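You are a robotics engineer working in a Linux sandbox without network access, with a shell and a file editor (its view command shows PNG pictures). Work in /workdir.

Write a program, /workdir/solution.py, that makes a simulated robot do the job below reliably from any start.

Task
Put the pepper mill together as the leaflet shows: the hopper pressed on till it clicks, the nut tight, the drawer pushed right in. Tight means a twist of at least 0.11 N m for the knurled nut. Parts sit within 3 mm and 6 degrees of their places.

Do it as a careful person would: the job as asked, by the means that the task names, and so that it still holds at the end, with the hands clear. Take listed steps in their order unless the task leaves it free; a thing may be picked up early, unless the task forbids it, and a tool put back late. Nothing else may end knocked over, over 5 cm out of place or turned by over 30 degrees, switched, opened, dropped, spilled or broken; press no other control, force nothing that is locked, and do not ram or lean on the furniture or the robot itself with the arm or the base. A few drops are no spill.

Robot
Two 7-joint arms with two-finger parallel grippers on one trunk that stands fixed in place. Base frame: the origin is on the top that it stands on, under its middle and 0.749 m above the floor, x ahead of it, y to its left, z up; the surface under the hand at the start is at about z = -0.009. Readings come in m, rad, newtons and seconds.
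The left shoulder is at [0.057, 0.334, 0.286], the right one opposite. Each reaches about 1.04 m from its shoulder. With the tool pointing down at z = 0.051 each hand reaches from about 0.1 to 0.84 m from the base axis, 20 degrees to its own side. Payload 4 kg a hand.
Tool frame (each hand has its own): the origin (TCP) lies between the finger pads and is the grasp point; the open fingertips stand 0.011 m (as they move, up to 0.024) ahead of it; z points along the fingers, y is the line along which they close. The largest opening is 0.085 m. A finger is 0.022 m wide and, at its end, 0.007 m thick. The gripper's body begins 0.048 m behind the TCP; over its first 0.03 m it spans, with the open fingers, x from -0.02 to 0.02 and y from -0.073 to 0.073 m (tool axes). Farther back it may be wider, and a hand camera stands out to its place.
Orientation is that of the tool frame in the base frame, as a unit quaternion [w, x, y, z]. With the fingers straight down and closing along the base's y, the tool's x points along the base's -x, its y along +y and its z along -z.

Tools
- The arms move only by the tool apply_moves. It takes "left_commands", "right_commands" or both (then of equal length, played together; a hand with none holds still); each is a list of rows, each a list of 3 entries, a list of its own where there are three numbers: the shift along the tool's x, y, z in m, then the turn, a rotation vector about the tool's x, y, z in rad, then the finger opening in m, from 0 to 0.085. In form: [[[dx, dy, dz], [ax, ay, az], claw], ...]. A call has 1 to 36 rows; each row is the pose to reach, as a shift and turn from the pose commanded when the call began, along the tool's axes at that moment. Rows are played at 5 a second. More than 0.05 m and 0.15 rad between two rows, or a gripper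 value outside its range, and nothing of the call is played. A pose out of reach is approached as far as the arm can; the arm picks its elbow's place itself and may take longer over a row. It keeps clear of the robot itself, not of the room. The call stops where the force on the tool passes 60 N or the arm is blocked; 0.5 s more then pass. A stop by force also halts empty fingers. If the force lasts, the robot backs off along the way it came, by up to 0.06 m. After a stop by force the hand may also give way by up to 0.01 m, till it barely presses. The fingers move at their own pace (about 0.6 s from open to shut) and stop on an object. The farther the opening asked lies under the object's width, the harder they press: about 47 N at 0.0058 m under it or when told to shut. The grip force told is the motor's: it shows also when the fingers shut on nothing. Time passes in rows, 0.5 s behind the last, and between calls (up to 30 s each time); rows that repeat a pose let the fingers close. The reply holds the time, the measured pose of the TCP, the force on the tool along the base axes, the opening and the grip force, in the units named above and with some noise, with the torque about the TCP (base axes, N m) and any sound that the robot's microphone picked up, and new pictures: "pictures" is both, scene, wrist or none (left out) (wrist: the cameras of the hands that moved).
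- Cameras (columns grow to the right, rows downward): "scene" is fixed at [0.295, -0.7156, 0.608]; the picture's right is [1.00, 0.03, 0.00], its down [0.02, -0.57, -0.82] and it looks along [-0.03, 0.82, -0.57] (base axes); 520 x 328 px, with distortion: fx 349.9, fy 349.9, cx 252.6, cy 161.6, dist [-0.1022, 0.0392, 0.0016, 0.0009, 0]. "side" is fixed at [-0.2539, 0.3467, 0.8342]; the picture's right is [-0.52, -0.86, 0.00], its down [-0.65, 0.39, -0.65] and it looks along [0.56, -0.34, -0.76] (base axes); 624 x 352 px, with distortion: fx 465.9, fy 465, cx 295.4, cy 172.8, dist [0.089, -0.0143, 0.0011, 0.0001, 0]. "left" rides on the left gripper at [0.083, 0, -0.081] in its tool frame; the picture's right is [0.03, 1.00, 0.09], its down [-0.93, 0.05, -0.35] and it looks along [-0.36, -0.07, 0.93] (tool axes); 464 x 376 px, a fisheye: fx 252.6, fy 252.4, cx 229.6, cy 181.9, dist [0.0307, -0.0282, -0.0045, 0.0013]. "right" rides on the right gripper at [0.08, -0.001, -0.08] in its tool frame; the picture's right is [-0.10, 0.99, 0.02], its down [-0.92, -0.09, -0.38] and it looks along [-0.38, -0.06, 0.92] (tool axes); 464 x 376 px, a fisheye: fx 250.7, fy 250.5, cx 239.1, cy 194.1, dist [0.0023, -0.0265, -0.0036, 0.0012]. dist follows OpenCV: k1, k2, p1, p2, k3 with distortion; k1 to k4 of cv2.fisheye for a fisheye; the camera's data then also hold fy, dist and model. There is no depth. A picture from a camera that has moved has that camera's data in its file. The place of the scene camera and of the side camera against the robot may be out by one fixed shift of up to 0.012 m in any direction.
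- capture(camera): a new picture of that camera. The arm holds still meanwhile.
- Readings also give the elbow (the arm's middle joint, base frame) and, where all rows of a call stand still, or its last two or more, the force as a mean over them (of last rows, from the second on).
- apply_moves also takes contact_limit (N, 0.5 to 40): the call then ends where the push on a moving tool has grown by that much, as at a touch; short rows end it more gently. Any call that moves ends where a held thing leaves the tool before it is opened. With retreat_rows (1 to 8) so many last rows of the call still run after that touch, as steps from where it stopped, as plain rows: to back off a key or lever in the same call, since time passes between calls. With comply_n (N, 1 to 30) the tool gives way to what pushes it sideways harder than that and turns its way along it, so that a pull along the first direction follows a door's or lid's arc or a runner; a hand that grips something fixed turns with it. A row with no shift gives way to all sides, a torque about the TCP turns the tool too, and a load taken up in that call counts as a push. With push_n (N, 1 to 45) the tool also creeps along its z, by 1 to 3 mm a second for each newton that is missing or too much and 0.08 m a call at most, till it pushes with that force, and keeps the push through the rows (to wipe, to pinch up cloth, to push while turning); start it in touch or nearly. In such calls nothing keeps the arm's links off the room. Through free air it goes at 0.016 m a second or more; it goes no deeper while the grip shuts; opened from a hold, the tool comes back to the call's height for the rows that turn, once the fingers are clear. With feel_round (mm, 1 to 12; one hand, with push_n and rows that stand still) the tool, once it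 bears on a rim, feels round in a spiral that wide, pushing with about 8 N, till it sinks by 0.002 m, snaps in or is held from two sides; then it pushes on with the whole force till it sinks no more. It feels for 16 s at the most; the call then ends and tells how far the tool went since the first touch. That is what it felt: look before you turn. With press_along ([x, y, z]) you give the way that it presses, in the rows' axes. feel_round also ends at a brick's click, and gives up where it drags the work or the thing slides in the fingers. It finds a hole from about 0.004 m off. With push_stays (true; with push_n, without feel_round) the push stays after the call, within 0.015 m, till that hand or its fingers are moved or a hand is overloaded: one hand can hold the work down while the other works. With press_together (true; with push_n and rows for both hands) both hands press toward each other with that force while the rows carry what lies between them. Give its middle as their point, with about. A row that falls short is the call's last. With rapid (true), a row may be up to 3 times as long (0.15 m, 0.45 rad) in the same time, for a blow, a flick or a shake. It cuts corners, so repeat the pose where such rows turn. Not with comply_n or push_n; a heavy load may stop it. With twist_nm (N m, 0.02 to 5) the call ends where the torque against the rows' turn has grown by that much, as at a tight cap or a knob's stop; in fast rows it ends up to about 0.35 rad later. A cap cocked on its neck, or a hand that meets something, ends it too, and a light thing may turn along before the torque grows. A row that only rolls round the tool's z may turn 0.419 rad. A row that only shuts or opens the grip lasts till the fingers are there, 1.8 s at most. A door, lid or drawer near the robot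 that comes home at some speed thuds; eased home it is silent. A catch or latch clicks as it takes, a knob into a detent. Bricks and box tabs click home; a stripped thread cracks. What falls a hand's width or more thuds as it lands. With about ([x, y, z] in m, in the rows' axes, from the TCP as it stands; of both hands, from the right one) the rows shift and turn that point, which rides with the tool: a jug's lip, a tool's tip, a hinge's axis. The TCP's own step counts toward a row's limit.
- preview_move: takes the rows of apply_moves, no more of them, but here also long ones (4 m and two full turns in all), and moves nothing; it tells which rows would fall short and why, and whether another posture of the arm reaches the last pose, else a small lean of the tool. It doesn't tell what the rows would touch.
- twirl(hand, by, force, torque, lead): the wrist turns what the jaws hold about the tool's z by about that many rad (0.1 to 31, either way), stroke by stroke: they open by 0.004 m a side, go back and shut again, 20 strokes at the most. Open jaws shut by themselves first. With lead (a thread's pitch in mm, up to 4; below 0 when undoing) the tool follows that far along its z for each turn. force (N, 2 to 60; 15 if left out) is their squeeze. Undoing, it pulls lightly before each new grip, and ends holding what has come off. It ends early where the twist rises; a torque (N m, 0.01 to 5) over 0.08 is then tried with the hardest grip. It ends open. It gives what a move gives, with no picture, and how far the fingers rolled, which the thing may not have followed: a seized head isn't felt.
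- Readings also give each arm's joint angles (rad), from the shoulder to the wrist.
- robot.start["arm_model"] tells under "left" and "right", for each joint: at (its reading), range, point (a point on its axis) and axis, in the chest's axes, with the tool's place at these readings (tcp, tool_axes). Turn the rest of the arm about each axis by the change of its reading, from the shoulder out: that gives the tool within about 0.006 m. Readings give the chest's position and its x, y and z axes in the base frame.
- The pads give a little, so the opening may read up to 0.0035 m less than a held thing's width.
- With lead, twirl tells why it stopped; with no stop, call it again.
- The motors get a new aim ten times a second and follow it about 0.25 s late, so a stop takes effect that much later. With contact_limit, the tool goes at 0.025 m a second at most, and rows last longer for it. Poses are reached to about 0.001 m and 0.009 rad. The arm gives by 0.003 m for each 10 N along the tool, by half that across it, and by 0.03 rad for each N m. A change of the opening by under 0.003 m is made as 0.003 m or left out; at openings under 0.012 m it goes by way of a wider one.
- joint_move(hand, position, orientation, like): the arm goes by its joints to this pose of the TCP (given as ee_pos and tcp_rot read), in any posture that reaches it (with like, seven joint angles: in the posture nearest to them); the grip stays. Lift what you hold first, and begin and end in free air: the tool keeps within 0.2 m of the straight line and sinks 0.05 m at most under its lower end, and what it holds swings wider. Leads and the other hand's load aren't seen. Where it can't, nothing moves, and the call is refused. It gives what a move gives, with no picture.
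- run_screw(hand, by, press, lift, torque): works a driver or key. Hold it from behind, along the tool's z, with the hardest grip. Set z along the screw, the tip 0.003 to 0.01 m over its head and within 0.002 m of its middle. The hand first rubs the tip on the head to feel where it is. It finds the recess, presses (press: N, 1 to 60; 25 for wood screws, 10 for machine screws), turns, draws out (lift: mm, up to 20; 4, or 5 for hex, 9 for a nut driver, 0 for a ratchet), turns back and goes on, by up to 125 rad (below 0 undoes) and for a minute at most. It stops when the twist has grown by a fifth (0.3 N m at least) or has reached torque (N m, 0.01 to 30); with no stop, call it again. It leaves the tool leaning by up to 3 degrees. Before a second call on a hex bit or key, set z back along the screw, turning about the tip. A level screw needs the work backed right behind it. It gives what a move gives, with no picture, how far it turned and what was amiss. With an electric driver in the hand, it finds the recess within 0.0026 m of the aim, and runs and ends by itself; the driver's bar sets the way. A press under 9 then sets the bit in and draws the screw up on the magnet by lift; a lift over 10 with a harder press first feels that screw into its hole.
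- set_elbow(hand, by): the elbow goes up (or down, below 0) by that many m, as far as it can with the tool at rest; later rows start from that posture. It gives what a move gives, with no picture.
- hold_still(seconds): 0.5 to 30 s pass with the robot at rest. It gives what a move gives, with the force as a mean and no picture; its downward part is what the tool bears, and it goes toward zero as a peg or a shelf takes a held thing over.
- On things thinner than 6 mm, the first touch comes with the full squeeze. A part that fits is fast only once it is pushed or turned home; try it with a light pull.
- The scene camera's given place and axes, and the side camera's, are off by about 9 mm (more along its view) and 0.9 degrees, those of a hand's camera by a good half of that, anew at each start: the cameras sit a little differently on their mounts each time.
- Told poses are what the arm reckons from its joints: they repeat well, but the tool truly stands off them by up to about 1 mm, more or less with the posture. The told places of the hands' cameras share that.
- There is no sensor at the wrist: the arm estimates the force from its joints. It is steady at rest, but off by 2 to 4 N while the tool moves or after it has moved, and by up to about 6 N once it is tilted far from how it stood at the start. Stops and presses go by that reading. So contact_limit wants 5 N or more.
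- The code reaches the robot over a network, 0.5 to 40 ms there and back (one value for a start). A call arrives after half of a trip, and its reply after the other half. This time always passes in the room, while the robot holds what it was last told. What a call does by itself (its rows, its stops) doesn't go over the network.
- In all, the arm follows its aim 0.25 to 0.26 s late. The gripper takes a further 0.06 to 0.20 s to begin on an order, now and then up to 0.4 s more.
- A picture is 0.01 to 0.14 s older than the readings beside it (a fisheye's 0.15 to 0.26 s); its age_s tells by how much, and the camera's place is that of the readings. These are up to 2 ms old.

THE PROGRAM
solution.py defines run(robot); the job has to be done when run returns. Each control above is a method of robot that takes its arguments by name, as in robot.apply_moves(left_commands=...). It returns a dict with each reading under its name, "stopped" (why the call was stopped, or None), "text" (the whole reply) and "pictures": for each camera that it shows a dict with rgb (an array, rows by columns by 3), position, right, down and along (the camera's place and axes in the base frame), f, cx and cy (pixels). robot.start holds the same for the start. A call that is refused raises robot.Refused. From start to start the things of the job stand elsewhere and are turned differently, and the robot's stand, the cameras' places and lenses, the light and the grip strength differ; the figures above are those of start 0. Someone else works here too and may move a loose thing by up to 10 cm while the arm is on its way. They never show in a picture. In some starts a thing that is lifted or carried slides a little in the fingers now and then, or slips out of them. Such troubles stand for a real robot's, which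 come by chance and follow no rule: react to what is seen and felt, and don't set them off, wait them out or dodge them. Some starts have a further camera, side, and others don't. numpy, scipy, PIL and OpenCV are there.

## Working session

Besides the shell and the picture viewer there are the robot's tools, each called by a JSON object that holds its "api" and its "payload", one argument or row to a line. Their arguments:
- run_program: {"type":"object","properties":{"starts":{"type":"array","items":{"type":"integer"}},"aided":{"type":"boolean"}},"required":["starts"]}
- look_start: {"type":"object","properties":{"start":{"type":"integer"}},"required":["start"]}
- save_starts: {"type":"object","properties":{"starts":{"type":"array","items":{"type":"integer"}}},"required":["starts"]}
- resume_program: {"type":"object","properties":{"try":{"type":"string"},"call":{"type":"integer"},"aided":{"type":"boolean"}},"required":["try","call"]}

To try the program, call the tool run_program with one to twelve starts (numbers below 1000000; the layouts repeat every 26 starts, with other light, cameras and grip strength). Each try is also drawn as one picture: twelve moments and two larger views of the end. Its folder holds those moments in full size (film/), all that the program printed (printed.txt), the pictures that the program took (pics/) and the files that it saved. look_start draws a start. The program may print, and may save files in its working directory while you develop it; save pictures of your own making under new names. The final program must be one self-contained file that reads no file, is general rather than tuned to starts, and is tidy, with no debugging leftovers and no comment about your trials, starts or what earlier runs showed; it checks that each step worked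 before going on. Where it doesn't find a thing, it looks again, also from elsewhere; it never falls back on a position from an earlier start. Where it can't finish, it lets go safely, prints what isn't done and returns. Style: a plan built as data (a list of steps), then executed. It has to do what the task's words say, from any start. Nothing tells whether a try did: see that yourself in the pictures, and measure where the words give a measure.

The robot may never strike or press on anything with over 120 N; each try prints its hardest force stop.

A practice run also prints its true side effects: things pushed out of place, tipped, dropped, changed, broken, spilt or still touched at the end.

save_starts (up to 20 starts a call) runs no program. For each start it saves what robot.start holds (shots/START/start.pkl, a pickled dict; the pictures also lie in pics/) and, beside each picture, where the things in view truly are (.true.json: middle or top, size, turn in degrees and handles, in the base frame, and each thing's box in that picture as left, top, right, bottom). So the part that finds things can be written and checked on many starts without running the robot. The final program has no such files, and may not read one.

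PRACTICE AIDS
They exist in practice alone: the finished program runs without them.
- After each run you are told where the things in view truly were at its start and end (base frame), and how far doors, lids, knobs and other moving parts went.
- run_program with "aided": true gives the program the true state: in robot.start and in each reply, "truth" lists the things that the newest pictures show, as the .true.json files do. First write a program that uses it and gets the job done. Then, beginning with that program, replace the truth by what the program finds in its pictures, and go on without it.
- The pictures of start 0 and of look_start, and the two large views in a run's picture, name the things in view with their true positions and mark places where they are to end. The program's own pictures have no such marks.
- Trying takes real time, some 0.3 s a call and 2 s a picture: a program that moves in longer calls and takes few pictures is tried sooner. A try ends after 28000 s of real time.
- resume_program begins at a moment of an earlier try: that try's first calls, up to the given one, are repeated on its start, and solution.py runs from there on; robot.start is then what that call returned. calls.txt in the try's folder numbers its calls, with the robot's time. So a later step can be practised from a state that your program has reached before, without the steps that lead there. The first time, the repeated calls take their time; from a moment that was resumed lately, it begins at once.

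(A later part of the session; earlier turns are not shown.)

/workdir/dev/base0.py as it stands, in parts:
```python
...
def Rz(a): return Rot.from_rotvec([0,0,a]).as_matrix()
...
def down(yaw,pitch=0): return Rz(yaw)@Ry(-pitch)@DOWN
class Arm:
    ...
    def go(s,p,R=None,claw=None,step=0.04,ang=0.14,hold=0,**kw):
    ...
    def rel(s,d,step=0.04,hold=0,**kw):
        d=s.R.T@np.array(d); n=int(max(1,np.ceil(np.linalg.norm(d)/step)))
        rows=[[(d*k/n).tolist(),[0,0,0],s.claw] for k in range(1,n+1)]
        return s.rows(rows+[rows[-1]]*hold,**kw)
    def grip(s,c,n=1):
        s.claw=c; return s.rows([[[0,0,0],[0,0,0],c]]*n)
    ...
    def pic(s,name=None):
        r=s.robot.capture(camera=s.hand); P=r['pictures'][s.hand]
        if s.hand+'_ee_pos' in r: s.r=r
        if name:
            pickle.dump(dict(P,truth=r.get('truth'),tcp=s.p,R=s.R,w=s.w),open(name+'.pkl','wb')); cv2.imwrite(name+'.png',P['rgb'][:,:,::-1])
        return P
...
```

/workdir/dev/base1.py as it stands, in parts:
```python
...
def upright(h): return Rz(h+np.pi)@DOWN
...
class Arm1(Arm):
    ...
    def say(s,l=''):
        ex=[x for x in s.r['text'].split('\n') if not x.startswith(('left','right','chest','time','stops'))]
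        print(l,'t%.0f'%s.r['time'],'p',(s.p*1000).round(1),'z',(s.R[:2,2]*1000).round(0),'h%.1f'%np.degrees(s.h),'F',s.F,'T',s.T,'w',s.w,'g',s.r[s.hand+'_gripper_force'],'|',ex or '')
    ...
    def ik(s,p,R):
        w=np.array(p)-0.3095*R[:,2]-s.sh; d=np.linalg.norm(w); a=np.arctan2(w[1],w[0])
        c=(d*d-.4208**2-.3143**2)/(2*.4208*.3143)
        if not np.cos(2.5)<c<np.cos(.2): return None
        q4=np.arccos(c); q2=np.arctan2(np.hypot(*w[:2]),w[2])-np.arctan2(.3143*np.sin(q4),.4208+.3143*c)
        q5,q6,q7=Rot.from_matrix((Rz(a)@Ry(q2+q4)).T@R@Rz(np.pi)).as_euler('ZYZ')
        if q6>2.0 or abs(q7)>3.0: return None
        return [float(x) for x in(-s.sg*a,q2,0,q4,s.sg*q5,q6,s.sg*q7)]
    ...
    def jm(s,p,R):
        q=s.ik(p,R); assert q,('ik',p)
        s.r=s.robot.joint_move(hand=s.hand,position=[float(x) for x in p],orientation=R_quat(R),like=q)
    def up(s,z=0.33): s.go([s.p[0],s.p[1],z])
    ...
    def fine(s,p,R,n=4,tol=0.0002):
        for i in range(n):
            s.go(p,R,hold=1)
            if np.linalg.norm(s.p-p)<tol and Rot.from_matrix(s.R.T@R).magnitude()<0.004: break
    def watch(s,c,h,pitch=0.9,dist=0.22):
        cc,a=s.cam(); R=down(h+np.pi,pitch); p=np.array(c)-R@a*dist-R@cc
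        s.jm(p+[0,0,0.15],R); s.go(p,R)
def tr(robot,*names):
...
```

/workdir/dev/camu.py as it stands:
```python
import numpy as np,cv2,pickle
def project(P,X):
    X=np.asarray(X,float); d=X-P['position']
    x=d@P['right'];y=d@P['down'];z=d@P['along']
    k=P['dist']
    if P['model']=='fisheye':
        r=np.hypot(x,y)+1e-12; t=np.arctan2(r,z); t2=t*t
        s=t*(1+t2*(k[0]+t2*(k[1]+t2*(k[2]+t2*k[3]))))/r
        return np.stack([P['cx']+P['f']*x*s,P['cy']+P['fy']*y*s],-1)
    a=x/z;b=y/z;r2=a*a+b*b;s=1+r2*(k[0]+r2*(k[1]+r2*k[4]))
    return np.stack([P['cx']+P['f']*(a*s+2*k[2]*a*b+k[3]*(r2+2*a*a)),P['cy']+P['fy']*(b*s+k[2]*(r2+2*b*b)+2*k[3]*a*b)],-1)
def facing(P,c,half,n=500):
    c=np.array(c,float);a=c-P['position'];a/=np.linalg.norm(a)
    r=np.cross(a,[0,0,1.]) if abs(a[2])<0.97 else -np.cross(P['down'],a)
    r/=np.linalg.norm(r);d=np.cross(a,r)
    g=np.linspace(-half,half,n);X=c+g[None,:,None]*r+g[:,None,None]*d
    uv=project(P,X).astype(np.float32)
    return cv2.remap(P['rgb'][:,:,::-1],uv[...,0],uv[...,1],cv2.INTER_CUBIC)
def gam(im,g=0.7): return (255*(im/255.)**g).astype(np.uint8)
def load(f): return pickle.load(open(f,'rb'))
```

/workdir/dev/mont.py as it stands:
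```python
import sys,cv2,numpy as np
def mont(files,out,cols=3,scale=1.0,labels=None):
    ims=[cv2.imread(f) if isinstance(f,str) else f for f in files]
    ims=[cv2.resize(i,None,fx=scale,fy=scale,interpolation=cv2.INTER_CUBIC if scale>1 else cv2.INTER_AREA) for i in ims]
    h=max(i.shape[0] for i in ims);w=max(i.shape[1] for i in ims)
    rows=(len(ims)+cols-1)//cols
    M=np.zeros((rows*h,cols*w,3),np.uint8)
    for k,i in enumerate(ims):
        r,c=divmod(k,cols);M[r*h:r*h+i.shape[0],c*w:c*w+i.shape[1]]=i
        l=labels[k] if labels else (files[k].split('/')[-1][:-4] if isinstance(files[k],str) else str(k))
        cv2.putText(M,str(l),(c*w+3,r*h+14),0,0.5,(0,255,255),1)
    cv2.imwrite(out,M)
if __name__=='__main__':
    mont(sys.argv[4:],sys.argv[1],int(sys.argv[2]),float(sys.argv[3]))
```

{"api": "resume_program", "payload": {
  "try": "010_start9",
  "call": 220,
  "aided": true
}}

```text
start 9: the program ran to its end; ended at 742 s after 37 calls; force stops 1, the hardest at 77 N; side effects: the hand isn't clear of mill hopper; picture: runs/013_start9/film.png
truly, at the start (base frame, m): pepper mill case middle [0.347, -0.052, 0.034], turned 20.0 degrees; grinder spindle middle [0.524, -0.046, 0.046], turned -134.0 degrees; burr ring middle [0.216, -0.021, 0.004], turned 103.0 degrees; hopper lid middle [0.465, -0.232, -0.001], turned -54.0 degrees; crank middle [0.362, -0.203, 0.01], turned 66.0 degrees; pepper drawer middle [0.241, -0.109, 0.012], turned 117.0 degrees; brass hopper middle [0.117, -0.15, 0.01], turned -109.0 degrees; knurled nut middle [0.248, 0.028, 0.003], turned -104.0 degrees; pepper mill leaflet middle [0.431, 0.21, 0.135], turned -6.0 degrees; spindle block middle [0.524, -0.046, 0.004], turned -11.0 degrees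; brass finial middle [0.612, -0.048, 0.004], turned 52.0 degrees; brass finial middle [0.646, -0.081, 0.004], turned 17.0 degrees; pillar candle middle [0.723, 0.038, 0.024], turned 23.0 degrees; brass finial middle [0.698, -0.054, 0.004], turned -1.0 degrees; wide pane middle [0.77, -0.049, 0.056], turned 92.0 degrees
truly, at the end (base frame, m): pepper mill case middle [0.336, -0.036, 0.034], turned 1.0 degrees; hopper lid middle [0.336, -0.036, 0.113], turned -76.0 degrees; crank middle [0.318, -0.012, 0.134], turned 127.0 degrees; pepper drawer middle [0.241, -0.109, 0.012], turned 117.0 degrees; brass hopper middle [0.336, -0.036, 0.091], turned -168.0 degrees; spindle block middle [0.524, -0.046, 0.004], turned -11.0 degrees; brass finial middle [0.612, -0.048, 0.004], turned 52.0 degrees; brass finial middle [0.646, -0.081, 0.004], turned 17.0 degrees; pepper mill leaflet middle [0.431, 0.21, 0.135], turned -6.0 degrees; brass finial middle [0.698, -0.054, 0.004], turned -1.0 degrees; brass finial middle [0.715, -0.1, 0.004], turned 2.0 degrees; pillar candle middle [0.723, 0.038, 0.024], turned 23.0 degrees; wide pane middle [0.77, -0.049, 0.056], turned 92.0 degrees
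twirl t677 p [341.7 -55.2 156.2] z [ 2. -4.] h7.5 F [ 1.  -1.4 -1. ] T [0.32 0.25 0.07] w 0.0315 g 0.0 | ['fingers rolled: 3.752', 'strokes: 4', 'stopped: the twist at the wrist rose to the torque asked for']
  nut-spindle [('d nut', -17.0, [0.343, -0.056, 0.137]), ('crank', 141.0, [0.32, -0.037, 0.134])]
twirl t690 p [342.3 -56.  156.7] z [-6.  2.] h-6.3 F [ 1.9  1.3 -1.7] T [-0.24  0.2   0.09] w 0.0315 g 0.1 | ['fingers rolled: 0.035', 'strokes: 2', 'stopped: the twist at the wrist rose to the torque asked for']
  nut-spindle [('d nut', -18.0, [0.341, -0.057, 0.137]), ('crank', 140.0, [0.318, -0.038, 0.134])]
twirl t704 p [341.3 -56.6 155.9] z [-1.  4.] h-17.1 F [-0.4 -0.2 -0.3] T [ 0.1  -0.09  0.11] w 0.0312 g 0.1 | ['fingers rolled: 0.192', 'strokes: 2', 'stopped: the twist at the wrist rose to the torque asked for']
  nut-spindle [('d nut', -18.0, [0.339, -0.056, 0.137]), ('crank', 140.0, [0.317, -0.038, 0.134])]
{'stopped': 'the twist at the wrist rose to the torque asked for', 'time': 703.9, 'fingers rolled': 0.192, 'strokes': 2, 'pictures': {}}
   TRUE pepper mill case [0.339, -0.057, 0.034] 11.0 0 [-0.006, 0.074]
   TRUE pepper drawer [0.241, -0.109, 0.012] 117.0 0 [-0.006, 0.03]
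grip t722 p [277.4 -85.4  48.7] z [109.  95.] h26.0 F [ 2.1  0.2 -1.1] T [0.12 0.17 0.04] w 0.0 g 33.9 | 
   TRUE pepper drawer [0.241, -0.109, 0.012] 117.0 0 [-0.006, 0.03]
   TRUE pepper drawer [0.241, -0.109, 0.012] 117.0 0 [-0.006, 0.03]
   TRUE pepper mill case [0.336, -0.036, 0.034] 1.0 0 [-0.006, 0.074]
in t742 p [ 351.3 -122.2   30.7] z [ 0. -3.] h-79.0 F [ 0.2 -0.7 -1.2] T [ 0.14 -0.08 -0.08] w 0.0 g 33.8 | 
   TRUE pepper drawer [0.241, -0.109, 0.012] 117.0 0 [-0.006, 0.03]
   TRUE pepper mill case [0.336, -0.036, 0.034] 1.0 0 [-0.006, 0.074]
```

```bash
cd /workdir/runs/013_start9; head -9 printed.txt | cut -c1-400; python3 - <<'E'
import sys;sys.path.insert(0,'/workdir/dev')
from camu import *
from mont import mont
mont([gam(cv2.imread(f'f{k}.png')) for k in range(6)],'/tmp/a.png',3,1)
E
```

```text
twirl t677 p [341.7 -55.2 156.2] z [ 2. -4.] h7.5 F [ 1.  -1.4 -1. ] T [0.32 0.25 0.07] w 0.0315 g 0.0 | ['fingers rolled: 3.752', 'strokes: 4', 'stopped: the twist at the wrist rose to the torque asked for']
  nut-spindle [('d nut', -17.0, [0.343, -0.056, 0.137]), ('crank', 141.0, [0.32, -0.037, 0.134])]
twirl t690 p [342.3 -56.  156.7] z [-6.  2.] h-6.3 F [ 1.9  1.3 -1.7] T [-0.24  0.2   0.09] w 0.0315 g 0.1 | ['fingers rolled: 0.035', 'strokes: 2', 'stopped: the twist at the wrist rose to the torque asked for']
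  nut-spindle [('d nut', -18.0, [0.341, -0.057, 0.137]), ('crank', 140.0, [0.318, -0.038, 0.134])]
twirl t704 p [341.3 -56.6 155.9] z [-1.  4.] h-17.1 F [-0.4 -0.2 -0.3] T [ 0.1  -0.09  0.11] w 0.0312 g 0.1 | ['fingers rolled: 0.192', 'strokes: 2', 'stopped: the twist at the wrist rose to the torque asked for']
  nut-spindle [('d nut', -18.0, [0.339, -0.056, 0.137]), ('crank', 140.0, [0.317, -0.038, 0.134])]
{'stopped': 'the twist at the wrist rose to the torque asked for', 'time': 703.9, 'fingers rolled': 0.192, 'strokes': 2, 'pictures': {}}
   TRUE pepper mill case [0.339, -0.057, 0.034] 11.0 0 [-0.006, 0.074]
   TRUE pepper drawer [0.241, -0.109, 0.012] 117.0 0 [-0.006, 0.03]
```

View /tmp/a.png

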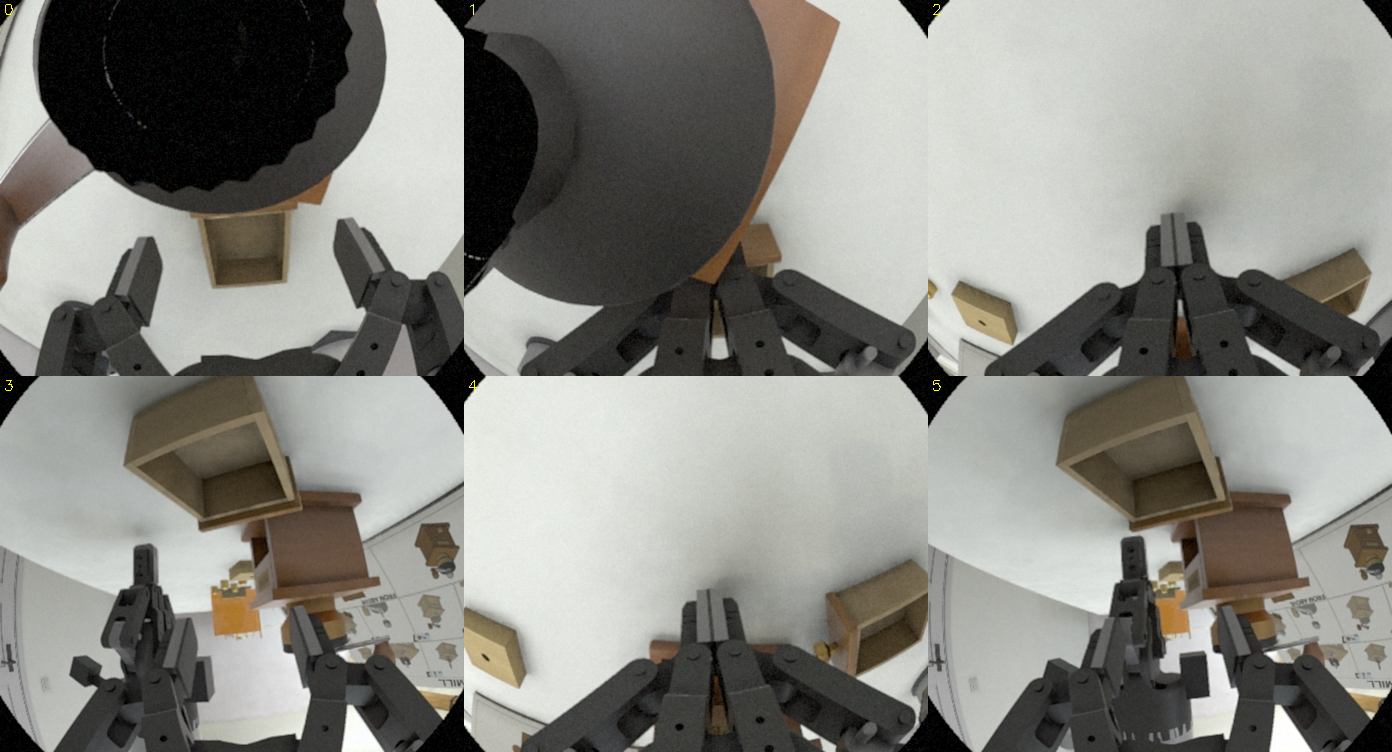

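```bash
cd /workdir; grep joint_move runs/013_start9/calls.txt | tail -2; cat > dev/e11.py <<'E'
def run(robot):
    A=Arm1(robot,'right');B=Arm1(robot,'left')
    T=tr(robot,'case','drawer')
    ca=np.array(T['pepper mill case']['centre']); z0,zt=T['pepper mill case']['foot_top_z']; ca[2]=z0
    y=np.radians(T['pepper drawer']['yaw']-90); f=np.array([np.cos(y),np.sin(y),0]); d=np.array(T['pepper drawer']['centre']); d[2]=z0
    p=d-0.018*f+[0,0,0.034]; R=upright(y+np.pi)
    A.go([0.3,-0.15,0.25],upright(1.7),claw=0.08);A.go(p+[0,0,0.22],R); A.fine(p+[0,0,0.08],R,2); A.pic('f0'); A.go(p,R,step=0.005,contact_limit=8); A.say('down'); A.grip(0); A.say('grip'); A.up(0.22)
    y=np.radians(T['pepper mill case']['yaw']-90); f=np.array([np.cos(y),np.sin(y),0]); R=upright(y)
    p=ca+0.11*f+[0,0,0.034]
    A.go([p[0],p[1],0.22],upright(1));A.go([p[0],p[1],0.22],R); A.fine(p+[0,0,0.08],R,2); A.go(p,R,step=0.005,contact_limit=8); A.say('down'); A.grip(0.08); A.up(0.2)
    T=tr(robot,'drawer','case');d=np.array(T['pepper drawer']['centre']); d[2]=z0
    R=down(y+np.pi,-0.7)@Rz(np.pi) if (down(y+np.pi,-0.7)[:,2]@f)<0 else down(y+np.pi,0.7)@Rz(np.pi)
    p=d+0.026*f+[0,0,0.024]-0.008*R[:,2]
    print(A.ik(p,R),R)
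    A.jm(p+[0,0,0.17],R); A.fine(p+[0,0,0.04],R,2); A.pic('f1'); A.fine(p,R,2); A.grip(0); A.say('grip'); A.rel([0,0,0.007],hold=1); tr(robot,'drawer'); A.pic('f2')
    B.watch(ca+0.06*f+[0,0,0.03],np.radians(190),0.9,0.25); B.pic('f3')
    A.rel(-0.095*f,step=0.003,contact_limit=6); A.say('in'); tr(robot,'drawer','case'); A.pic('f4'); B.pic('f5')
E
cat dev/base0.py dev/base1.py dev/e11.py > solution.py
```

```text
235 714.4 s joint_move
251 734.1 s joint_move
```

{"api": "resume_program", "payload": {
  "try": "013_start9",
  "call": 235,
  "aided": true
}}

```text
start 9: the program ran to its end; ended at 781 s after 34 calls; force stops 0; side effects: mill drawer is still touched; picture: runs/014_start9/film.png
truly, at the start (base frame, m): pepper mill case middle [0.347, -0.052, 0.034], turned 20.0 degrees; grinder spindle middle [0.524, -0.046, 0.046], turned -134.0 degrees; burr ring middle [0.216, -0.021, 0.004], turned 103.0 degrees; hopper lid middle [0.465, -0.232, -0.001], turned -54.0 degrees; crank middle [0.362, -0.203, 0.01], turned 66.0 degrees; pepper drawer middle [0.241, -0.109, 0.012], turned 117.0 degrees; brass hopper middle [0.117, -0.15, 0.01], turned -109.0 degrees; knurled nut middle [0.248, 0.028, 0.003], turned -104.0 degrees; pepper mill leaflet middle [0.431, 0.21, 0.135], turned -6.0 degrees; spindle block middle [0.524, -0.046, 0.004], turned -11.0 degrees; brass finial middle [0.612, -0.048, 0.004], turned 52.0 degrees; brass finial middle [0.646, -0.081, 0.004], turned 17.0 degrees; pillar candle middle [0.723, 0.038, 0.024], turned 23.0 degrees; brass finial middle [0.698, -0.054, 0.004], turned -1.0 degrees; wide pane middle [0.77, -0.049, 0.056], turned 92.0 degrees
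truly, at the end (base frame, m): pepper mill case middle [0.324, 0.021, 0.034], turned 11.0 degrees; grinder spindle middle [0.324, 0.021, 0.09], turned -45.0 degrees; hopper lid middle [0.324, 0.021, 0.113], turned -65.0 degrees; crank middle [0.302, 0.041, 0.134], turned 140.0 degrees; pepper drawer middle [0.341, -0.053, 0.019], turned -169.0 degrees; brass hopper middle [0.324, 0.021, 0.091], turned -157.0 degrees; knurled nut middle [0.324, 0.022, 0.137], turned -18.0 degrees; spindle block middle [0.524, -0.046, 0.004], turned -11.0 degrees; brass finial middle [0.612, -0.048, 0.004], turned 52.0 degrees; brass finial middle [0.646, -0.081, 0.004], turned 17.0 degrees; pepper mill leaflet middle [0.431, 0.21, 0.135], turned -6.0 degrees; brass finial middle [0.698, -0.054, 0.004], turned -1.0 degrees; brass finial middle [0.715, -0.1, 0.004], turned 2.0 degrees; pillar candle middle [0.723, 0.038, 0.024], turned 23.0 degrees; wide pane middle [0.77, -0.049, 0.056], turned 92.0 degrees
   TRUE pepper mill case [0.339, -0.057, 0.034] 11.0 0 [-0.006, 0.074]
   TRUE pepper drawer [0.241, -0.109, 0.012] 117.0 0 [-0.006, 0.03]
down t728 p [ 225.3 -117.6   28. ] z [5. 3.] h-153.1 F [ 0.8  0.8 -0.4] T [-0.05  0.15  0.16] w 0.0808 g 0.0 | 
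grip t729 p [ 224.5 -117.2   28.1] z [ 6. -1.] h-153.0 F [ 1.6  0.4 -2.3] T [-0.11  0.23  0.18] w 0.0568 g 41.6 | 
down t746 p [ 360.4 -164.6   28.1] z [3. 0.] h-78.9 F [1.1 0.9 0.4] T [0.1  0.07 0.18] w 0.0568 g 41.8 | 
   TRUE pepper drawer [0.358, -0.147, 0.012] -169.0 0 [-0.006, 0.03]
   TRUE pepper mill case [0.339, -0.057, 0.034] 11.0 0 [-0.006, 0.074]
[-0.1259521224286945, 0.8198042015739868, 0.0, 2.2034414970745013, -1.1278574540722144, 0.7440758078193129, 2.975235524583277] [[-0.14593877  0.98162718 -0.12292253]
 [ 0.75078988  0.190809    0.63238159]
 [ 0.64421769  0.         -0.76484219]]
grip t767 p [ 364.1 -177.5   24.8] z [-119.  633.] h101.2 F [ 1.8  1.3 -0.6] T [-0.02  0.19  0.19] w 0.0568 g 41.5 | 
   TRUE pepper drawer [0.358, -0.147, 0.018] -169.0 0 [0.0, 0.036]
in t781 p [346.3 -84.6  31.5] z [-117.  630.] h101.1 F [ 1.9 -1.1 -2.2] T [ 0.19 -0.05  0.2 ] w 0.0568 g 41.6 | 
   TRUE pepper drawer [0.341, -0.053, 0.019] -169.0 0 [0.0, 0.037]
   TRUE pepper mill case [0.324, 0.021, 0.034] 11.0 0 [-0.006, 0.074]
```

```bash
cd /workdir/runs/014_start9; python3 - <<'E'
import sys;sys.path.insert(0,'/workdir/dev')
from camu import *
from mont import mont
mont([gam(cv2.imread(f'f{k}.png')[::-1,::-1]) for k in range(6)],'/tmp/a.png',3,1)
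E
```

```text
(no output)
```

View /tmp/a.png

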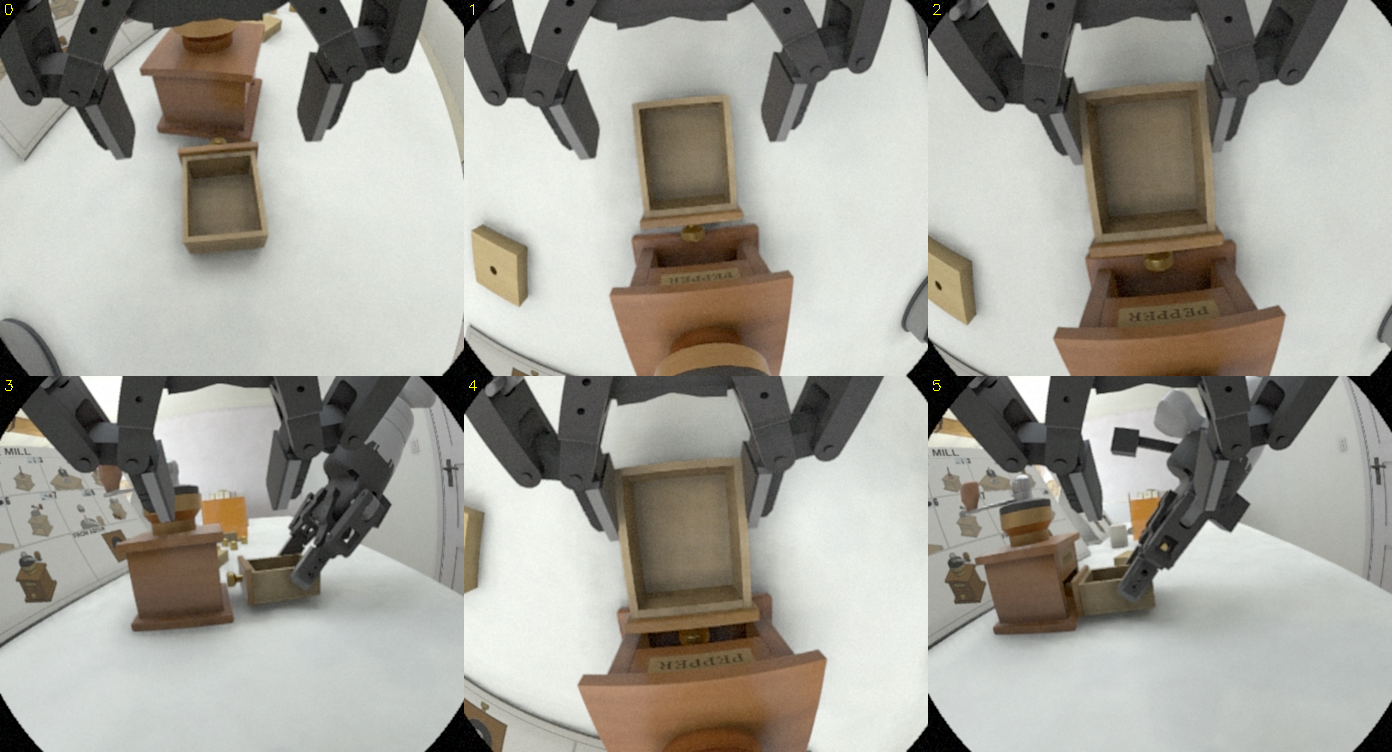

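```bash
cd /workdir; python3 - <<'E'
s=open('dev/e11.py').read()
s=s.replace("f=np.array([np.cos(y),np.sin(y),0]); R=upright(y)\n    p=ca+0.11*f","f=np.array([np.cos(y),np.sin(y),0]); R=upright(y+np.pi)\n    p=ca+0.145*f")
s=s.replace("A.go([p[0],p[1],0.22],upright(1));","")
s=s.replace("A.rel(-0.095*f,step=0.003,contact_limit=6)","A.fine(ca+0.125*f+[0,0,0.0315]-0.008*R[:,2],R,2);B.pic('f2');A.rel(-0.06*f,step=0.003,contact_limit=6)")
s+='''
    A.grip(0.08); tr(robot,'drawer','case'); A.rel(0.045*f+[0,0,0.002]); A.grip(0)
    B.up(0.3)
    Rb=Rz(np.pi)@R; pb=ca-0.062*f+[0,0,0.03]-0.02*Rb[:,2]
    if not B.ik(pb,Rb) or not B.ik(pb+[0,0,0.1],Rb): print('noik')
    Rb=Rz(0.35)@Rb
    B.grip(0); B.jm(pb+[0,0,0.17],Rb); B.go(pb,Rb); B.say('back'); B.rel(0.012*f,step=0.002); tr(robot,'case'); B.pic('f0')
    A.go(ca+0.11*f+[0,0,0.021]-0.0235*R[:,2],R)
    A.rel(-0.07*f,step=0.003,contact_limit=6); A.say('push'); tr(robot,'drawer','case'); A.pic('f3')
    for i in range(8):
        A.rel(-0.001*f,hold=2); A.say('p')
    tr(robot,'drawer','case'); A.rel(0.03*f); A.grip(0.085); A.pic('f1');tr(robot,'drawer','case')
'''
open('dev/e12.py','w').write(s)
E
cat dev/base0.py dev/base1.py dev/e12.py > solution.py
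```

```text
(no output)
```

{"api": "resume_program", "payload": {
  "try": "013_start9",
  "call": 235,
  "aided": true
}}

```text
start 9: the program ran to its end; ended at 799 s after 64 calls; force stops 0; side effects: mill nut is still touched; picture: runs/015_start9/film.png
truly, at the start (base frame, m): pepper mill case middle [0.347, -0.052, 0.034], turned 20.0 degrees; grinder spindle middle [0.524, -0.046, 0.046], turned -134.0 degrees; burr ring middle [0.216, -0.021, 0.004], turned 103.0 degrees; hopper lid middle [0.465, -0.232, -0.001], turned -54.0 degrees; crank middle [0.362, -0.203, 0.01], turned 66.0 degrees; pepper drawer middle [0.241, -0.109, 0.012], turned 117.0 degrees; brass hopper middle [0.117, -0.15, 0.01], turned -109.0 degrees; knurled nut middle [0.248, 0.028, 0.003], turned -104.0 degrees; pepper mill leaflet middle [0.431, 0.21, 0.135], turned -6.0 degrees; spindle block middle [0.524, -0.046, 0.004], turned -11.0 degrees; brass finial middle [0.612, -0.048, 0.004], turned 52.0 degrees; brass finial middle [0.646, -0.081, 0.004], turned 17.0 degrees; pillar candle middle [0.723, 0.038, 0.024], turned 23.0 degrees; brass finial middle [0.698, -0.054, 0.004], turned -1.0 degrees; wide pane middle [0.77, -0.049, 0.056], turned 92.0 degrees
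truly, at the end (base frame, m): pepper mill case middle [0.333, -0.013, 0.034], turned 12.0 degrees; hopper lid middle [0.333, -0.014, 0.113], turned -64.0 degrees; crank middle [0.311, 0.005, 0.134], turned 139.0 degrees; pepper drawer middle [0.348, -0.108, 0.012], turned 12.0 degrees; brass hopper middle [0.333, -0.013, 0.091], turned -157.0 degrees; knurled nut middle [0.333, -0.015, 0.137], turned -17.0 degrees; spindle block middle [0.524, -0.046, 0.004], turned -11.0 degrees; pepper mill leaflet middle [0.431, 0.21, 0.135], turned -6.0 degrees; brass finial middle [0.612, -0.048, 0.004], turned 52.0 degrees; brass finial middle [0.646, -0.081, 0.004], turned 17.0 degrees; brass finial middle [0.698, -0.054, 0.004], turned -1.0 degrees; brass finial middle [0.715, -0.1, 0.004], turned 2.0 degrees; pillar candle middle [0.723, 0.038, 0.024], turned 23.0 degrees; wide pane middle [0.77, -0.049, 0.056], turned 92.0 degrees
0490356, 0.8098832628369598, 2.902497989749963] [[-0.14593877  0.98162718 -0.12292253]
 [ 0.75078988  0.190809    0.63238159]
 [ 0.64421769  0.         -0.76484219]]
grip t753 p [ 377.5 -247.3   24.2] z [-122.  635.] h101.2 F [0.5 0.2 0.2] T [0.04 0.02 0.23] w 0.0623 g 42.2 | 
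   TRUE pepper drawer [0.371, -0.216, 0.019] 12.0 0 [0.001, 0.037]
in t766 p [ 352.6 -125.4   31.5] z [-126.  629.] h101.3 F [ 1.  -2.4 -1.4] T [ 0.4  -0.03  0.13] w 0.0623 g 41.4 | 
   TRUE pepper drawer [0.347, -0.093, 0.019] 12.0 0 [0.001, 0.037]
   TRUE pepper mill case [0.328, -0.003, 0.034] 12.0 0 [-0.006, 0.074]
   TRUE pepper drawer [0.346, -0.096, 0.012] 12.0 0 [-0.006, 0.03]
   TRUE pepper mill case [0.328, -0.003, 0.034] 12.0 0 [-0.006, 0.074]
noik
back t784 p [325.7  14.2 166.5] z [ 340. -565.] h-59.6 F [-5.7  5.4 28.5] T [-0.05 -0.24 -0.28] w 0.0 g 33.0 | 
   TRUE pepper mill case [0.333, -0.014, 0.034] 12.0 0 [-0.006, 0.074]
push t788 p [ 360.7 -168.2   33.2] z [-123.  634.] h100.6 F [1.5 0.1 0.1] T [0.16 0.17 0.4 ] w 0.0 g 33.8 | ["stopped in row 6 (right hand): the force on the tool changed by as much as was asked; the commanded pose now lies on the row's line, as far along as the tool got"]
   TRUE pepper drawer [0.348, -0.105, 0.012] 12.0 0 [-0.006, 0.03]
   TRUE pepper mill case [0.333, -0.014, 0.034] 12.0 0 [-0.006, 0.074]
p t789 p [ 360.5 -167.9   33.3] z [-122.  635.] h100.7 F [ 2.4 -1.  -0.3] T [0.04 0.11 0.34] w 0.0 g 32.1 | 
p t790 p [ 360.1 -167.5   33.5] z [-123.  634.] h100.5 F [ 2.1 -2.4  0.1] T [-0.11  0.15  0.39] w 0.0 g 32.2 | 
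p t792 p [ 360.1 -167.4   33.5] z [-123.  634.] h100.5 F [ 2.2 -2.2  0. ] T [-0.11  0.15  0.38] w 0.0 g 32.0 | 
p t793 p [ 360.1 -167.    33.8] z [-122.  633.] h100.7 F [ 2.2 -3.7  2.1] T [-0.09  0.16  0.38] w 0.0 g 31.4 | 
p t794 p [ 359.4 -165.3   34.5] z [-121.  633.] h100.5 F [ 1.  -5.3 -1.4] T [0.37 0.07 0.17] w 0.0 g 31.5 | 
p t795 p [ 359.5 -163.9   35.4] z [-122.  635.] h100.7 F [ 1.4 -5.5  1.2] T [ 0.3  -0.03  0.11] w 0.0 g 32.0 | 
p t796 p [ 359.3 -162.7   35.8] z [-123.  637.] h100.5 F [ 1.2 -5.7  5.5] T [ 0.37 -0.02  0.11] w 0.0 g 31.7 | 
p t797 p [ 358.8 -161.6   36.6] z [-122.  638.] h100.6 F [ 1.7 -5.7  7.7] T [0.56 0.11 0.26] w 0.0 g 32.2 | 
   TRUE pepper drawer [0.348, -0.102, 0.012] 12.0 0 [-0.006, 0.03]
   TRUE pepper mill case [0.333, -0.012, 0.035] 12.0 1 [-0.006, 0.075]
   TRUE pepper drawer [0.348, -0.108, 0.012] 12.0 0 [-0.006, 0.03]
   TRUE pepper mill case [0.333, -0.013, 0.034] 12.0 0 [-0.006, 0.074]
```

```bash
cd /workdir/runs/015_start9; sed -n 8,19p printed.txt | cut -c1-150; python3 - <<'E'
import sys;sys.path.insert(0,'/workdir/dev')
from camu import *
from mont import mont
mont([gam(cv2.imread(f'f{k}.png')[::-1,::-1]) for k in (2,4,5,0,3,1)],'/tmp/a.png',3,1)
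E
```

```text
[-0.3089540628825308, 0.8323074712688854, 0.0, 2.1124833742755085, -0.8950682600490356, 0.8098832628369598, 2.902497989749963] [[-0.14593877  0.981627
 [ 0.75078988  0.190809    0.63238159]
 [ 0.64421769  0.         -0.76484219]]
grip t753 p [ 377.5 -247.3   24.2] z [-122.  635.] h101.2 F [0.5 0.2 0.2] T [0.04 0.02 0.23] w 0.0623 g 42.2 | 
   TRUE pepper drawer [0.371, -0.216, 0.019] 12.0 0 [0.001, 0.037]
in t766 p [ 352.6 -125.4   31.5] z [-126.  629.] h101.3 F [ 1.  -2.4 -1.4] T [ 0.4  -0.03  0.13] w 0.0623 g 41.4 | 
   TRUE pepper drawer [0.347, -0.093, 0.019] 12.0 0 [0.001, 0.037]
   TRUE pepper mill case [0.328, -0.003, 0.034] 12.0 0 [-0.006, 0.074]
   TRUE pepper drawer [0.346, -0.096, 0.012] 12.0 0 [-0.006, 0.03]
   TRUE pepper mill case [0.328, -0.003, 0.034] 12.0 0 [-0.006, 0.074]
noik
back t784 p [325.7  14.2 166.5] z [ 340. -565.] h-59.6 F [-5.7  5.4 28.5] T [-0.05 -0.24 -0.28] w 0.0 g 33.0 | 
```

View /tmp/a.png

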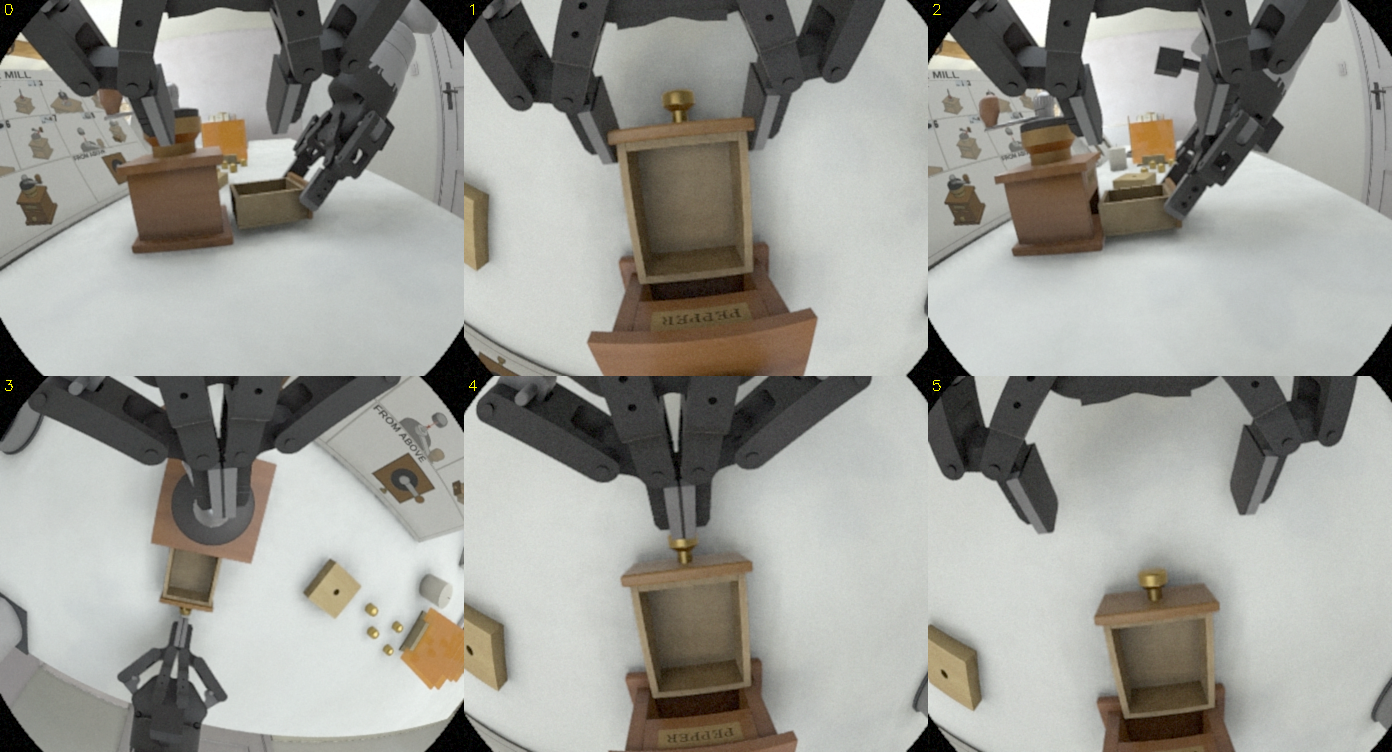

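```bash
cd /workdir; grep -E " 75[2-5]\." runs/015_start9/calls.txt; cat > dev/e13.py <<'E'
def run(robot):
    A=Arm1(robot,'right');B=Arm1(robot,'left')
    T=tr(robot,'case','drawer')
    ca=np.array(T['pepper mill case']['centre']); z0,zt=T['pepper mill case']['foot_top_z']; ca[2]=z0
    y=np.radians(T['pepper mill case']['yaw']-90); f=np.array([np.cos(y),np.sin(y),0])
    R=down(y+np.pi,-0.7)@Rz(np.pi) if (down(y+np.pi,-0.7)[:,2]@f)<0 else down(y+np.pi,0.7)@Rz(np.pi)
    Rb=Rz(np.pi+0.4)@R; pb=ca-0.062*f+[0,0,0.022]-0.02*Rb[:,2]
    B.grip(0); B.jm(pb+[0,0,0.17],Rb); B.go(pb,Rb); B.say('back'); B.rel(0.008*f,step=0.002); tr(robot,'case'); B.pic('f0')
    A.fine(ca+0.125*f+[0,0,0.037]-0.008*R[:,2],R,2)
    A.rel(-0.0105*f,step=0.002); tr(robot,'drawer','case')
    A.rel([0,0,-0.008],step=0.001,contact_limit=5); A.say('floor'); tr(robot,'drawer','case')
    A.rel([0,0,0.0015],hold=1); A.say('raised'); tr(robot,'drawer')
    A.rel(-0.05*f,step=0.003,contact_limit=8); A.say('in'); tr(robot,'drawer','case'); A.pic('f4')
E
cat dev/base0.py dev/base1.py dev/e13.py > solution.py
```

```text
258 753.1 s apply_moves
259 754.0 s apply_moves
260 754.0 s capture
261 754.0 s capture
```

```bash
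cd /workdir; cat >> dev/e13.py <<'E'
    A.grip(0.075); tr(robot,'drawer','case'); A.rel(0.045*f+[0,0,0.002]); A.grip(0)
    A.go(ca+0.10*f+[0,0,0.022]-0.0235*R[:,2],R)
    A.rel(-0.05*f,step=0.002,contact_limit=6); A.say('push'); tr(robot,'drawer','case'); A.pic('f3')
    for i in range(6):
        A.rel(-0.001*f,hold=2); A.say('p')
    tr(robot,'drawer','case'); A.rel(0.03*f); A.grip(0.085); A.pic('f1');tr(robot,'drawer','case')
E
cat dev/base0.py dev/base1.py dev/e13.py > solution.py
```

```text
(no output)
```

{"api": "resume_program", "payload": {
  "try": "015_start9",
  "call": 261,
  "aided": true
}}

```text
start 9: the program ran to its end; ended at 796 s after 37 calls; force stops 0; side effects: the hand isn't clear of mill nut; picture: runs/016_start9/film.png
truly, at the start (base frame, m): pepper mill case middle [0.347, -0.052, 0.034], turned 20.0 degrees; grinder spindle middle [0.524, -0.046, 0.046], turned -134.0 degrees; burr ring middle [0.216, -0.021, 0.004], turned 103.0 degrees; hopper lid middle [0.465, -0.232, -0.001], turned -54.0 degrees; crank middle [0.362, -0.203, 0.01], turned 66.0 degrees; pepper drawer middle [0.241, -0.109, 0.012], turned 117.0 degrees; brass hopper middle [0.117, -0.15, 0.01], turned -109.0 degrees; knurled nut middle [0.248, 0.028, 0.003], turned -104.0 degrees; pepper mill leaflet middle [0.431, 0.21, 0.135], turned -6.0 degrees; spindle block middle [0.524, -0.046, 0.004], turned -11.0 degrees; brass finial middle [0.612, -0.048, 0.004], turned 52.0 degrees; brass finial middle [0.646, -0.081, 0.004], turned 17.0 degrees; pillar candle middle [0.723, 0.038, 0.024], turned 23.0 degrees; brass finial middle [0.698, -0.054, 0.004], turned -1.0 degrees; wide pane middle [0.77, -0.049, 0.056], turned 92.0 degrees
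truly, at the end (base frame, m): pepper mill case middle [0.334, -0.033, 0.034], turned 11.0 degrees; grinder spindle middle [0.334, -0.033, 0.09], turned -45.0 degrees; hopper lid middle [0.334, -0.033, 0.113], turned -65.0 degrees; crank middle [0.311, -0.013, 0.134], turned 140.0 degrees; pepper drawer middle [0.337, -0.048, 0.022], turned 11.0 degrees; brass hopper middle [0.334, -0.033, 0.091], turned -158.0 degrees; knurled nut middle [0.333, -0.032, 0.137], turned -18.0 degrees; spindle block middle [0.524, -0.046, 0.004], turned -11.0 degrees; pepper mill leaflet middle [0.431, 0.21, 0.135], turned -6.0 degrees; brass finial middle [0.612, -0.048, 0.004], turned 52.0 degrees; brass finial middle [0.646, -0.081, 0.004], turned 17.0 degrees; brass finial middle [0.698, -0.054, 0.004], turned -1.0 degrees; brass finial middle [0.715, -0.1, 0.004], turned 2.0 degrees; pillar candle middle [0.723, 0.038, 0.024], turned 23.0 degrees; wide pane middle [0.77, -0.049, 0.056], turned 92.0 degrees
001, 0.037]
back t765 p [320.6  14.2 162.1] z [ 355. -535.] h-56.2 F [ 0.4 -1.3 -1.2] T [-0.09 -0.42  0.02] w 0.0 g 33.5 | 
   TRUE pepper mill case [0.339, -0.057, 0.034] 11.0 0 [-0.006, 0.074]
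   TRUE pepper drawer [0.356, -0.142, 0.024] 12.0 0 [0.006, 0.042]
   TRUE pepper mill case [0.339, -0.057, 0.034] 11.0 0 [-0.006, 0.074]
floor t772 p [ 361.7 -174.    33.5] z [-123.  637.] h101.4 F [ 0.2  0.5 -1.1] T [0.27 0.04 0.21] w 0.0623 g 42.0 | ["stopped in row 6 (right hand): the force on the tool changed by as much as was asked; the commanded pose now lies on the row's line, as far along as the tool got"]
   TRUE pepper drawer [0.356, -0.142, 0.022] 12.0 0 [0.003, 0.04]
   TRUE pepper mill case [0.339, -0.057, 0.034] 11.0 0 [-0.006, 0.074]
raised t773 p [ 361.5 -174.3   35.4] z [-128.  633.] h100.9 F [ 1.3  1.6 -2.4] T [0.27 0.21 0.18] w 0.0623 g 41.6 | 
   TRUE pepper drawer [0.356, -0.142, 0.023] 12.0 0 [0.004, 0.041]
in t777 p [ 352.6 -125.1   35.1] z [-128.  633.] h100.9 F [ 0.3  0.4 -2. ] T [0.25 0.06 0.19] w 0.0623 g 41.5 | 
   TRUE pepper drawer [0.347, -0.093, 0.023] 12.0 0 [0.004, 0.041]
   TRUE pepper mill case [0.339, -0.057, 0.034] 11.0 0 [-0.006, 0.074]
   TRUE pepper drawer [0.347, -0.094, 0.022] 12.0 0 [0.004, 0.04]
   TRUE pepper mill case [0.339, -0.057, 0.034] 11.0 0 [-0.006, 0.074]
push t787 p [ 350.8 -121.3   33.7] z [-127.  632.] h101.0 F [ 1.1 -2.9 -1.3] T [0.3  0.   0.18] w 0.0 g 31.8 | 
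   TRUE pepper drawer [0.339, -0.054, 0.022] 11.0 0 [0.004, 0.04]
   TRUE pepper mill case [0.335, -0.039, 0.034] 11.0 0 [-0.006, 0.074]
p t788 p [ 351.3 -120.4   33.5] z [-127.  632.] h101.0 F [ 1.9 -2.3  0. ] T [0.27 0.03 0.25] w 0.0 g 31.5 | 
p t789 p [ 350.9 -120.    33.4] z [-127.  632.] h101.0 F [ 2.6 -3.  -0.2] T [0.27 0.01 0.24] w 0.0 g 31.8 | 
p t790 p [ 350.9 -118.7   33.8] z [-127.  632.] h101.0 F [ 2.1 -2.  -3.1] T [0.51 0.17 0.24] w 0.0 g 31.9 | 
p t791 p [ 351.  -117.5   33.9] z [-127.  632.] h101.0 F [ 1.7 -2.7 -0.6] T [0.32 0.1  0.26] w 0.0 g 32.2 | 
p t792 p [ 350.6 -117.1   33.8] z [-127.  632.] h101.0 F [ 2.5 -2.8 -0.5] T [0.31 0.09 0.24] w 0.0 g 32.0 | 
p t794 p [ 350.3 -115.6   33.9] z [-127.  632.] h101.0 F [ 2.1 -2.5 -2. ] T [0.36 0.13 0.14] w 0.0 g 31.9 | 
   TRUE pepper drawer [0.338, -0.048, 0.022] 11.0 0 [0.004, 0.04]
   TRUE pepper mill case [0.334, -0.033, 0.034] 11.0 0 [-0.006, 0.074]
   TRUE pepper drawer [0.337, -0.048, 0.022] 11.0 0 [0.004, 0.04]
   TRUE pepper mill case [0.334, -0.033, 0.034] 11.0 0 [-0.006, 0.074]
```

```bash
cd /workdir/runs/016_start9; sed -n 3,19p printed.txt | cut -c1-130; grep -o "heard[^]]*" printed.txt
```

```text
back t765 p [320.6  14.2 162.1] z [ 355. -535.] h-56.2 F [ 0.4 -1.3 -1.2] T [-0.09 -0.42  0.02] w 0.0 g 33.5 | 
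   TRUE pepper mill case [0.339, -0.057, 0.034] 11.0 0 [-0.006, 0.074]
   TRUE pepper drawer [0.356, -0.142, 0.024] 12.0 0 [0.006, 0.042]
   TRUE pepper mill case [0.339, -0.057, 0.034] 11.0 0 [-0.006, 0.074]
floor t772 p [ 361.7 -174.    33.5] z [-123.  637.] h101.4 F [ 0.2  0.5 -1.1] T [0.27 0.04 0.21] w 0.0623 g 42.0 | ["stopped in ro
   TRUE pepper drawer [0.356, -0.142, 0.022] 12.0 0 [0.003, 0.04]
   TRUE pepper mill case [0.339, -0.057, 0.034] 11.0 0 [-0.006, 0.074]
raised t773 p [ 361.5 -174.3   35.4] z [-128.  633.] h100.9 F [ 1.3  1.6 -2.4] T [0.27 0.21 0.18] w 0.0623 g 41.6 | 
   TRUE pepper drawer [0.356, -0.142, 0.023] 12.0 0 [0.004, 0.041]
in t777 p [ 352.6 -125.1   35.1] z [-128.  633.] h100.9 F [ 0.3  0.4 -2. ] T [0.25 0.06 0.19] w 0.0623 g 41.5 | 
   TRUE pepper drawer [0.347, -0.093, 0.023] 12.0 0 [0.004, 0.041]
   TRUE pepper mill case [0.339, -0.057, 0.034] 11.0 0 [-0.006, 0.074]
   TRUE pepper drawer [0.347, -0.094, 0.022] 12.0 0 [0.004, 0.04]
   TRUE pepper mill case [0.339, -0.057, 0.034] 11.0 0 [-0.006, 0.074]
push t787 p [ 350.8 -121.3   33.7] z [-127.  632.] h101.0 F [ 1.1 -2.9 -1.3] T [0.3  0.   0.18] w 0.0 g 31.8 | 
   TRUE pepper drawer [0.339, -0.054, 0.022] 11.0 0 [0.004, 0.04]
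   TRUE pepper mill case [0.335, -0.039, 0.034] 11.0 0 [-0.006, 0.074]
```

```bash
cd /workdir; cat > dev/e14.py <<'E'
def extra(r): print('   ',{k:v for k,v in r.items() if not k.startswith(('left_','right_','chest','text','truth','pictures'))})
def run(robot):
    A=Arm1(robot,'right');B=Arm1(robot,'left')
    T=tr(robot,'case','drawer')
    ca=np.array(T['pepper mill case']['centre']); z0,zt=T['pepper mill case']['foot_top_z']; ca[2]=z0
    y=np.radians(T['pepper mill case']['yaw']-90); f=np.array([np.cos(y),np.sin(y),0])
    print(B.r['left_joint angles'],B.r['left_elbow'])
    R=A.R; Rb=Rz(np.pi+0.4)@R; pb=ca-0.062*f+[0,0,0.022]-0.02*Rb[:,2]
    d=B.R.T@(pb-B.p)
    r=robot.preview_move(left_commands=[[d.tolist(),[0,0,0],0]]); print({k:v for k,v in r.items() if k!='truth'})
    B.go(pb+[0,0,0.17],Rb);B.go(pb,Rb); B.say('back'); extra(B.r); print(B.r['left_joint angles'])
    r=robot.preview_move(left_commands=[[(B.R.T@([0.03,0.03,0.05]-B.p)).tolist(),[0,0,0],0]]); print(r['text'])
    r=robot.preview_move(left_commands=[[(B.R.T@([1.2,0.03,0.05]-B.p)).tolist(),[0,0,0],0]]); print(r['text'])
E
cat dev/base0.py dev/base1.py dev/e14.py > solution.py
```

```text
(no output)
```

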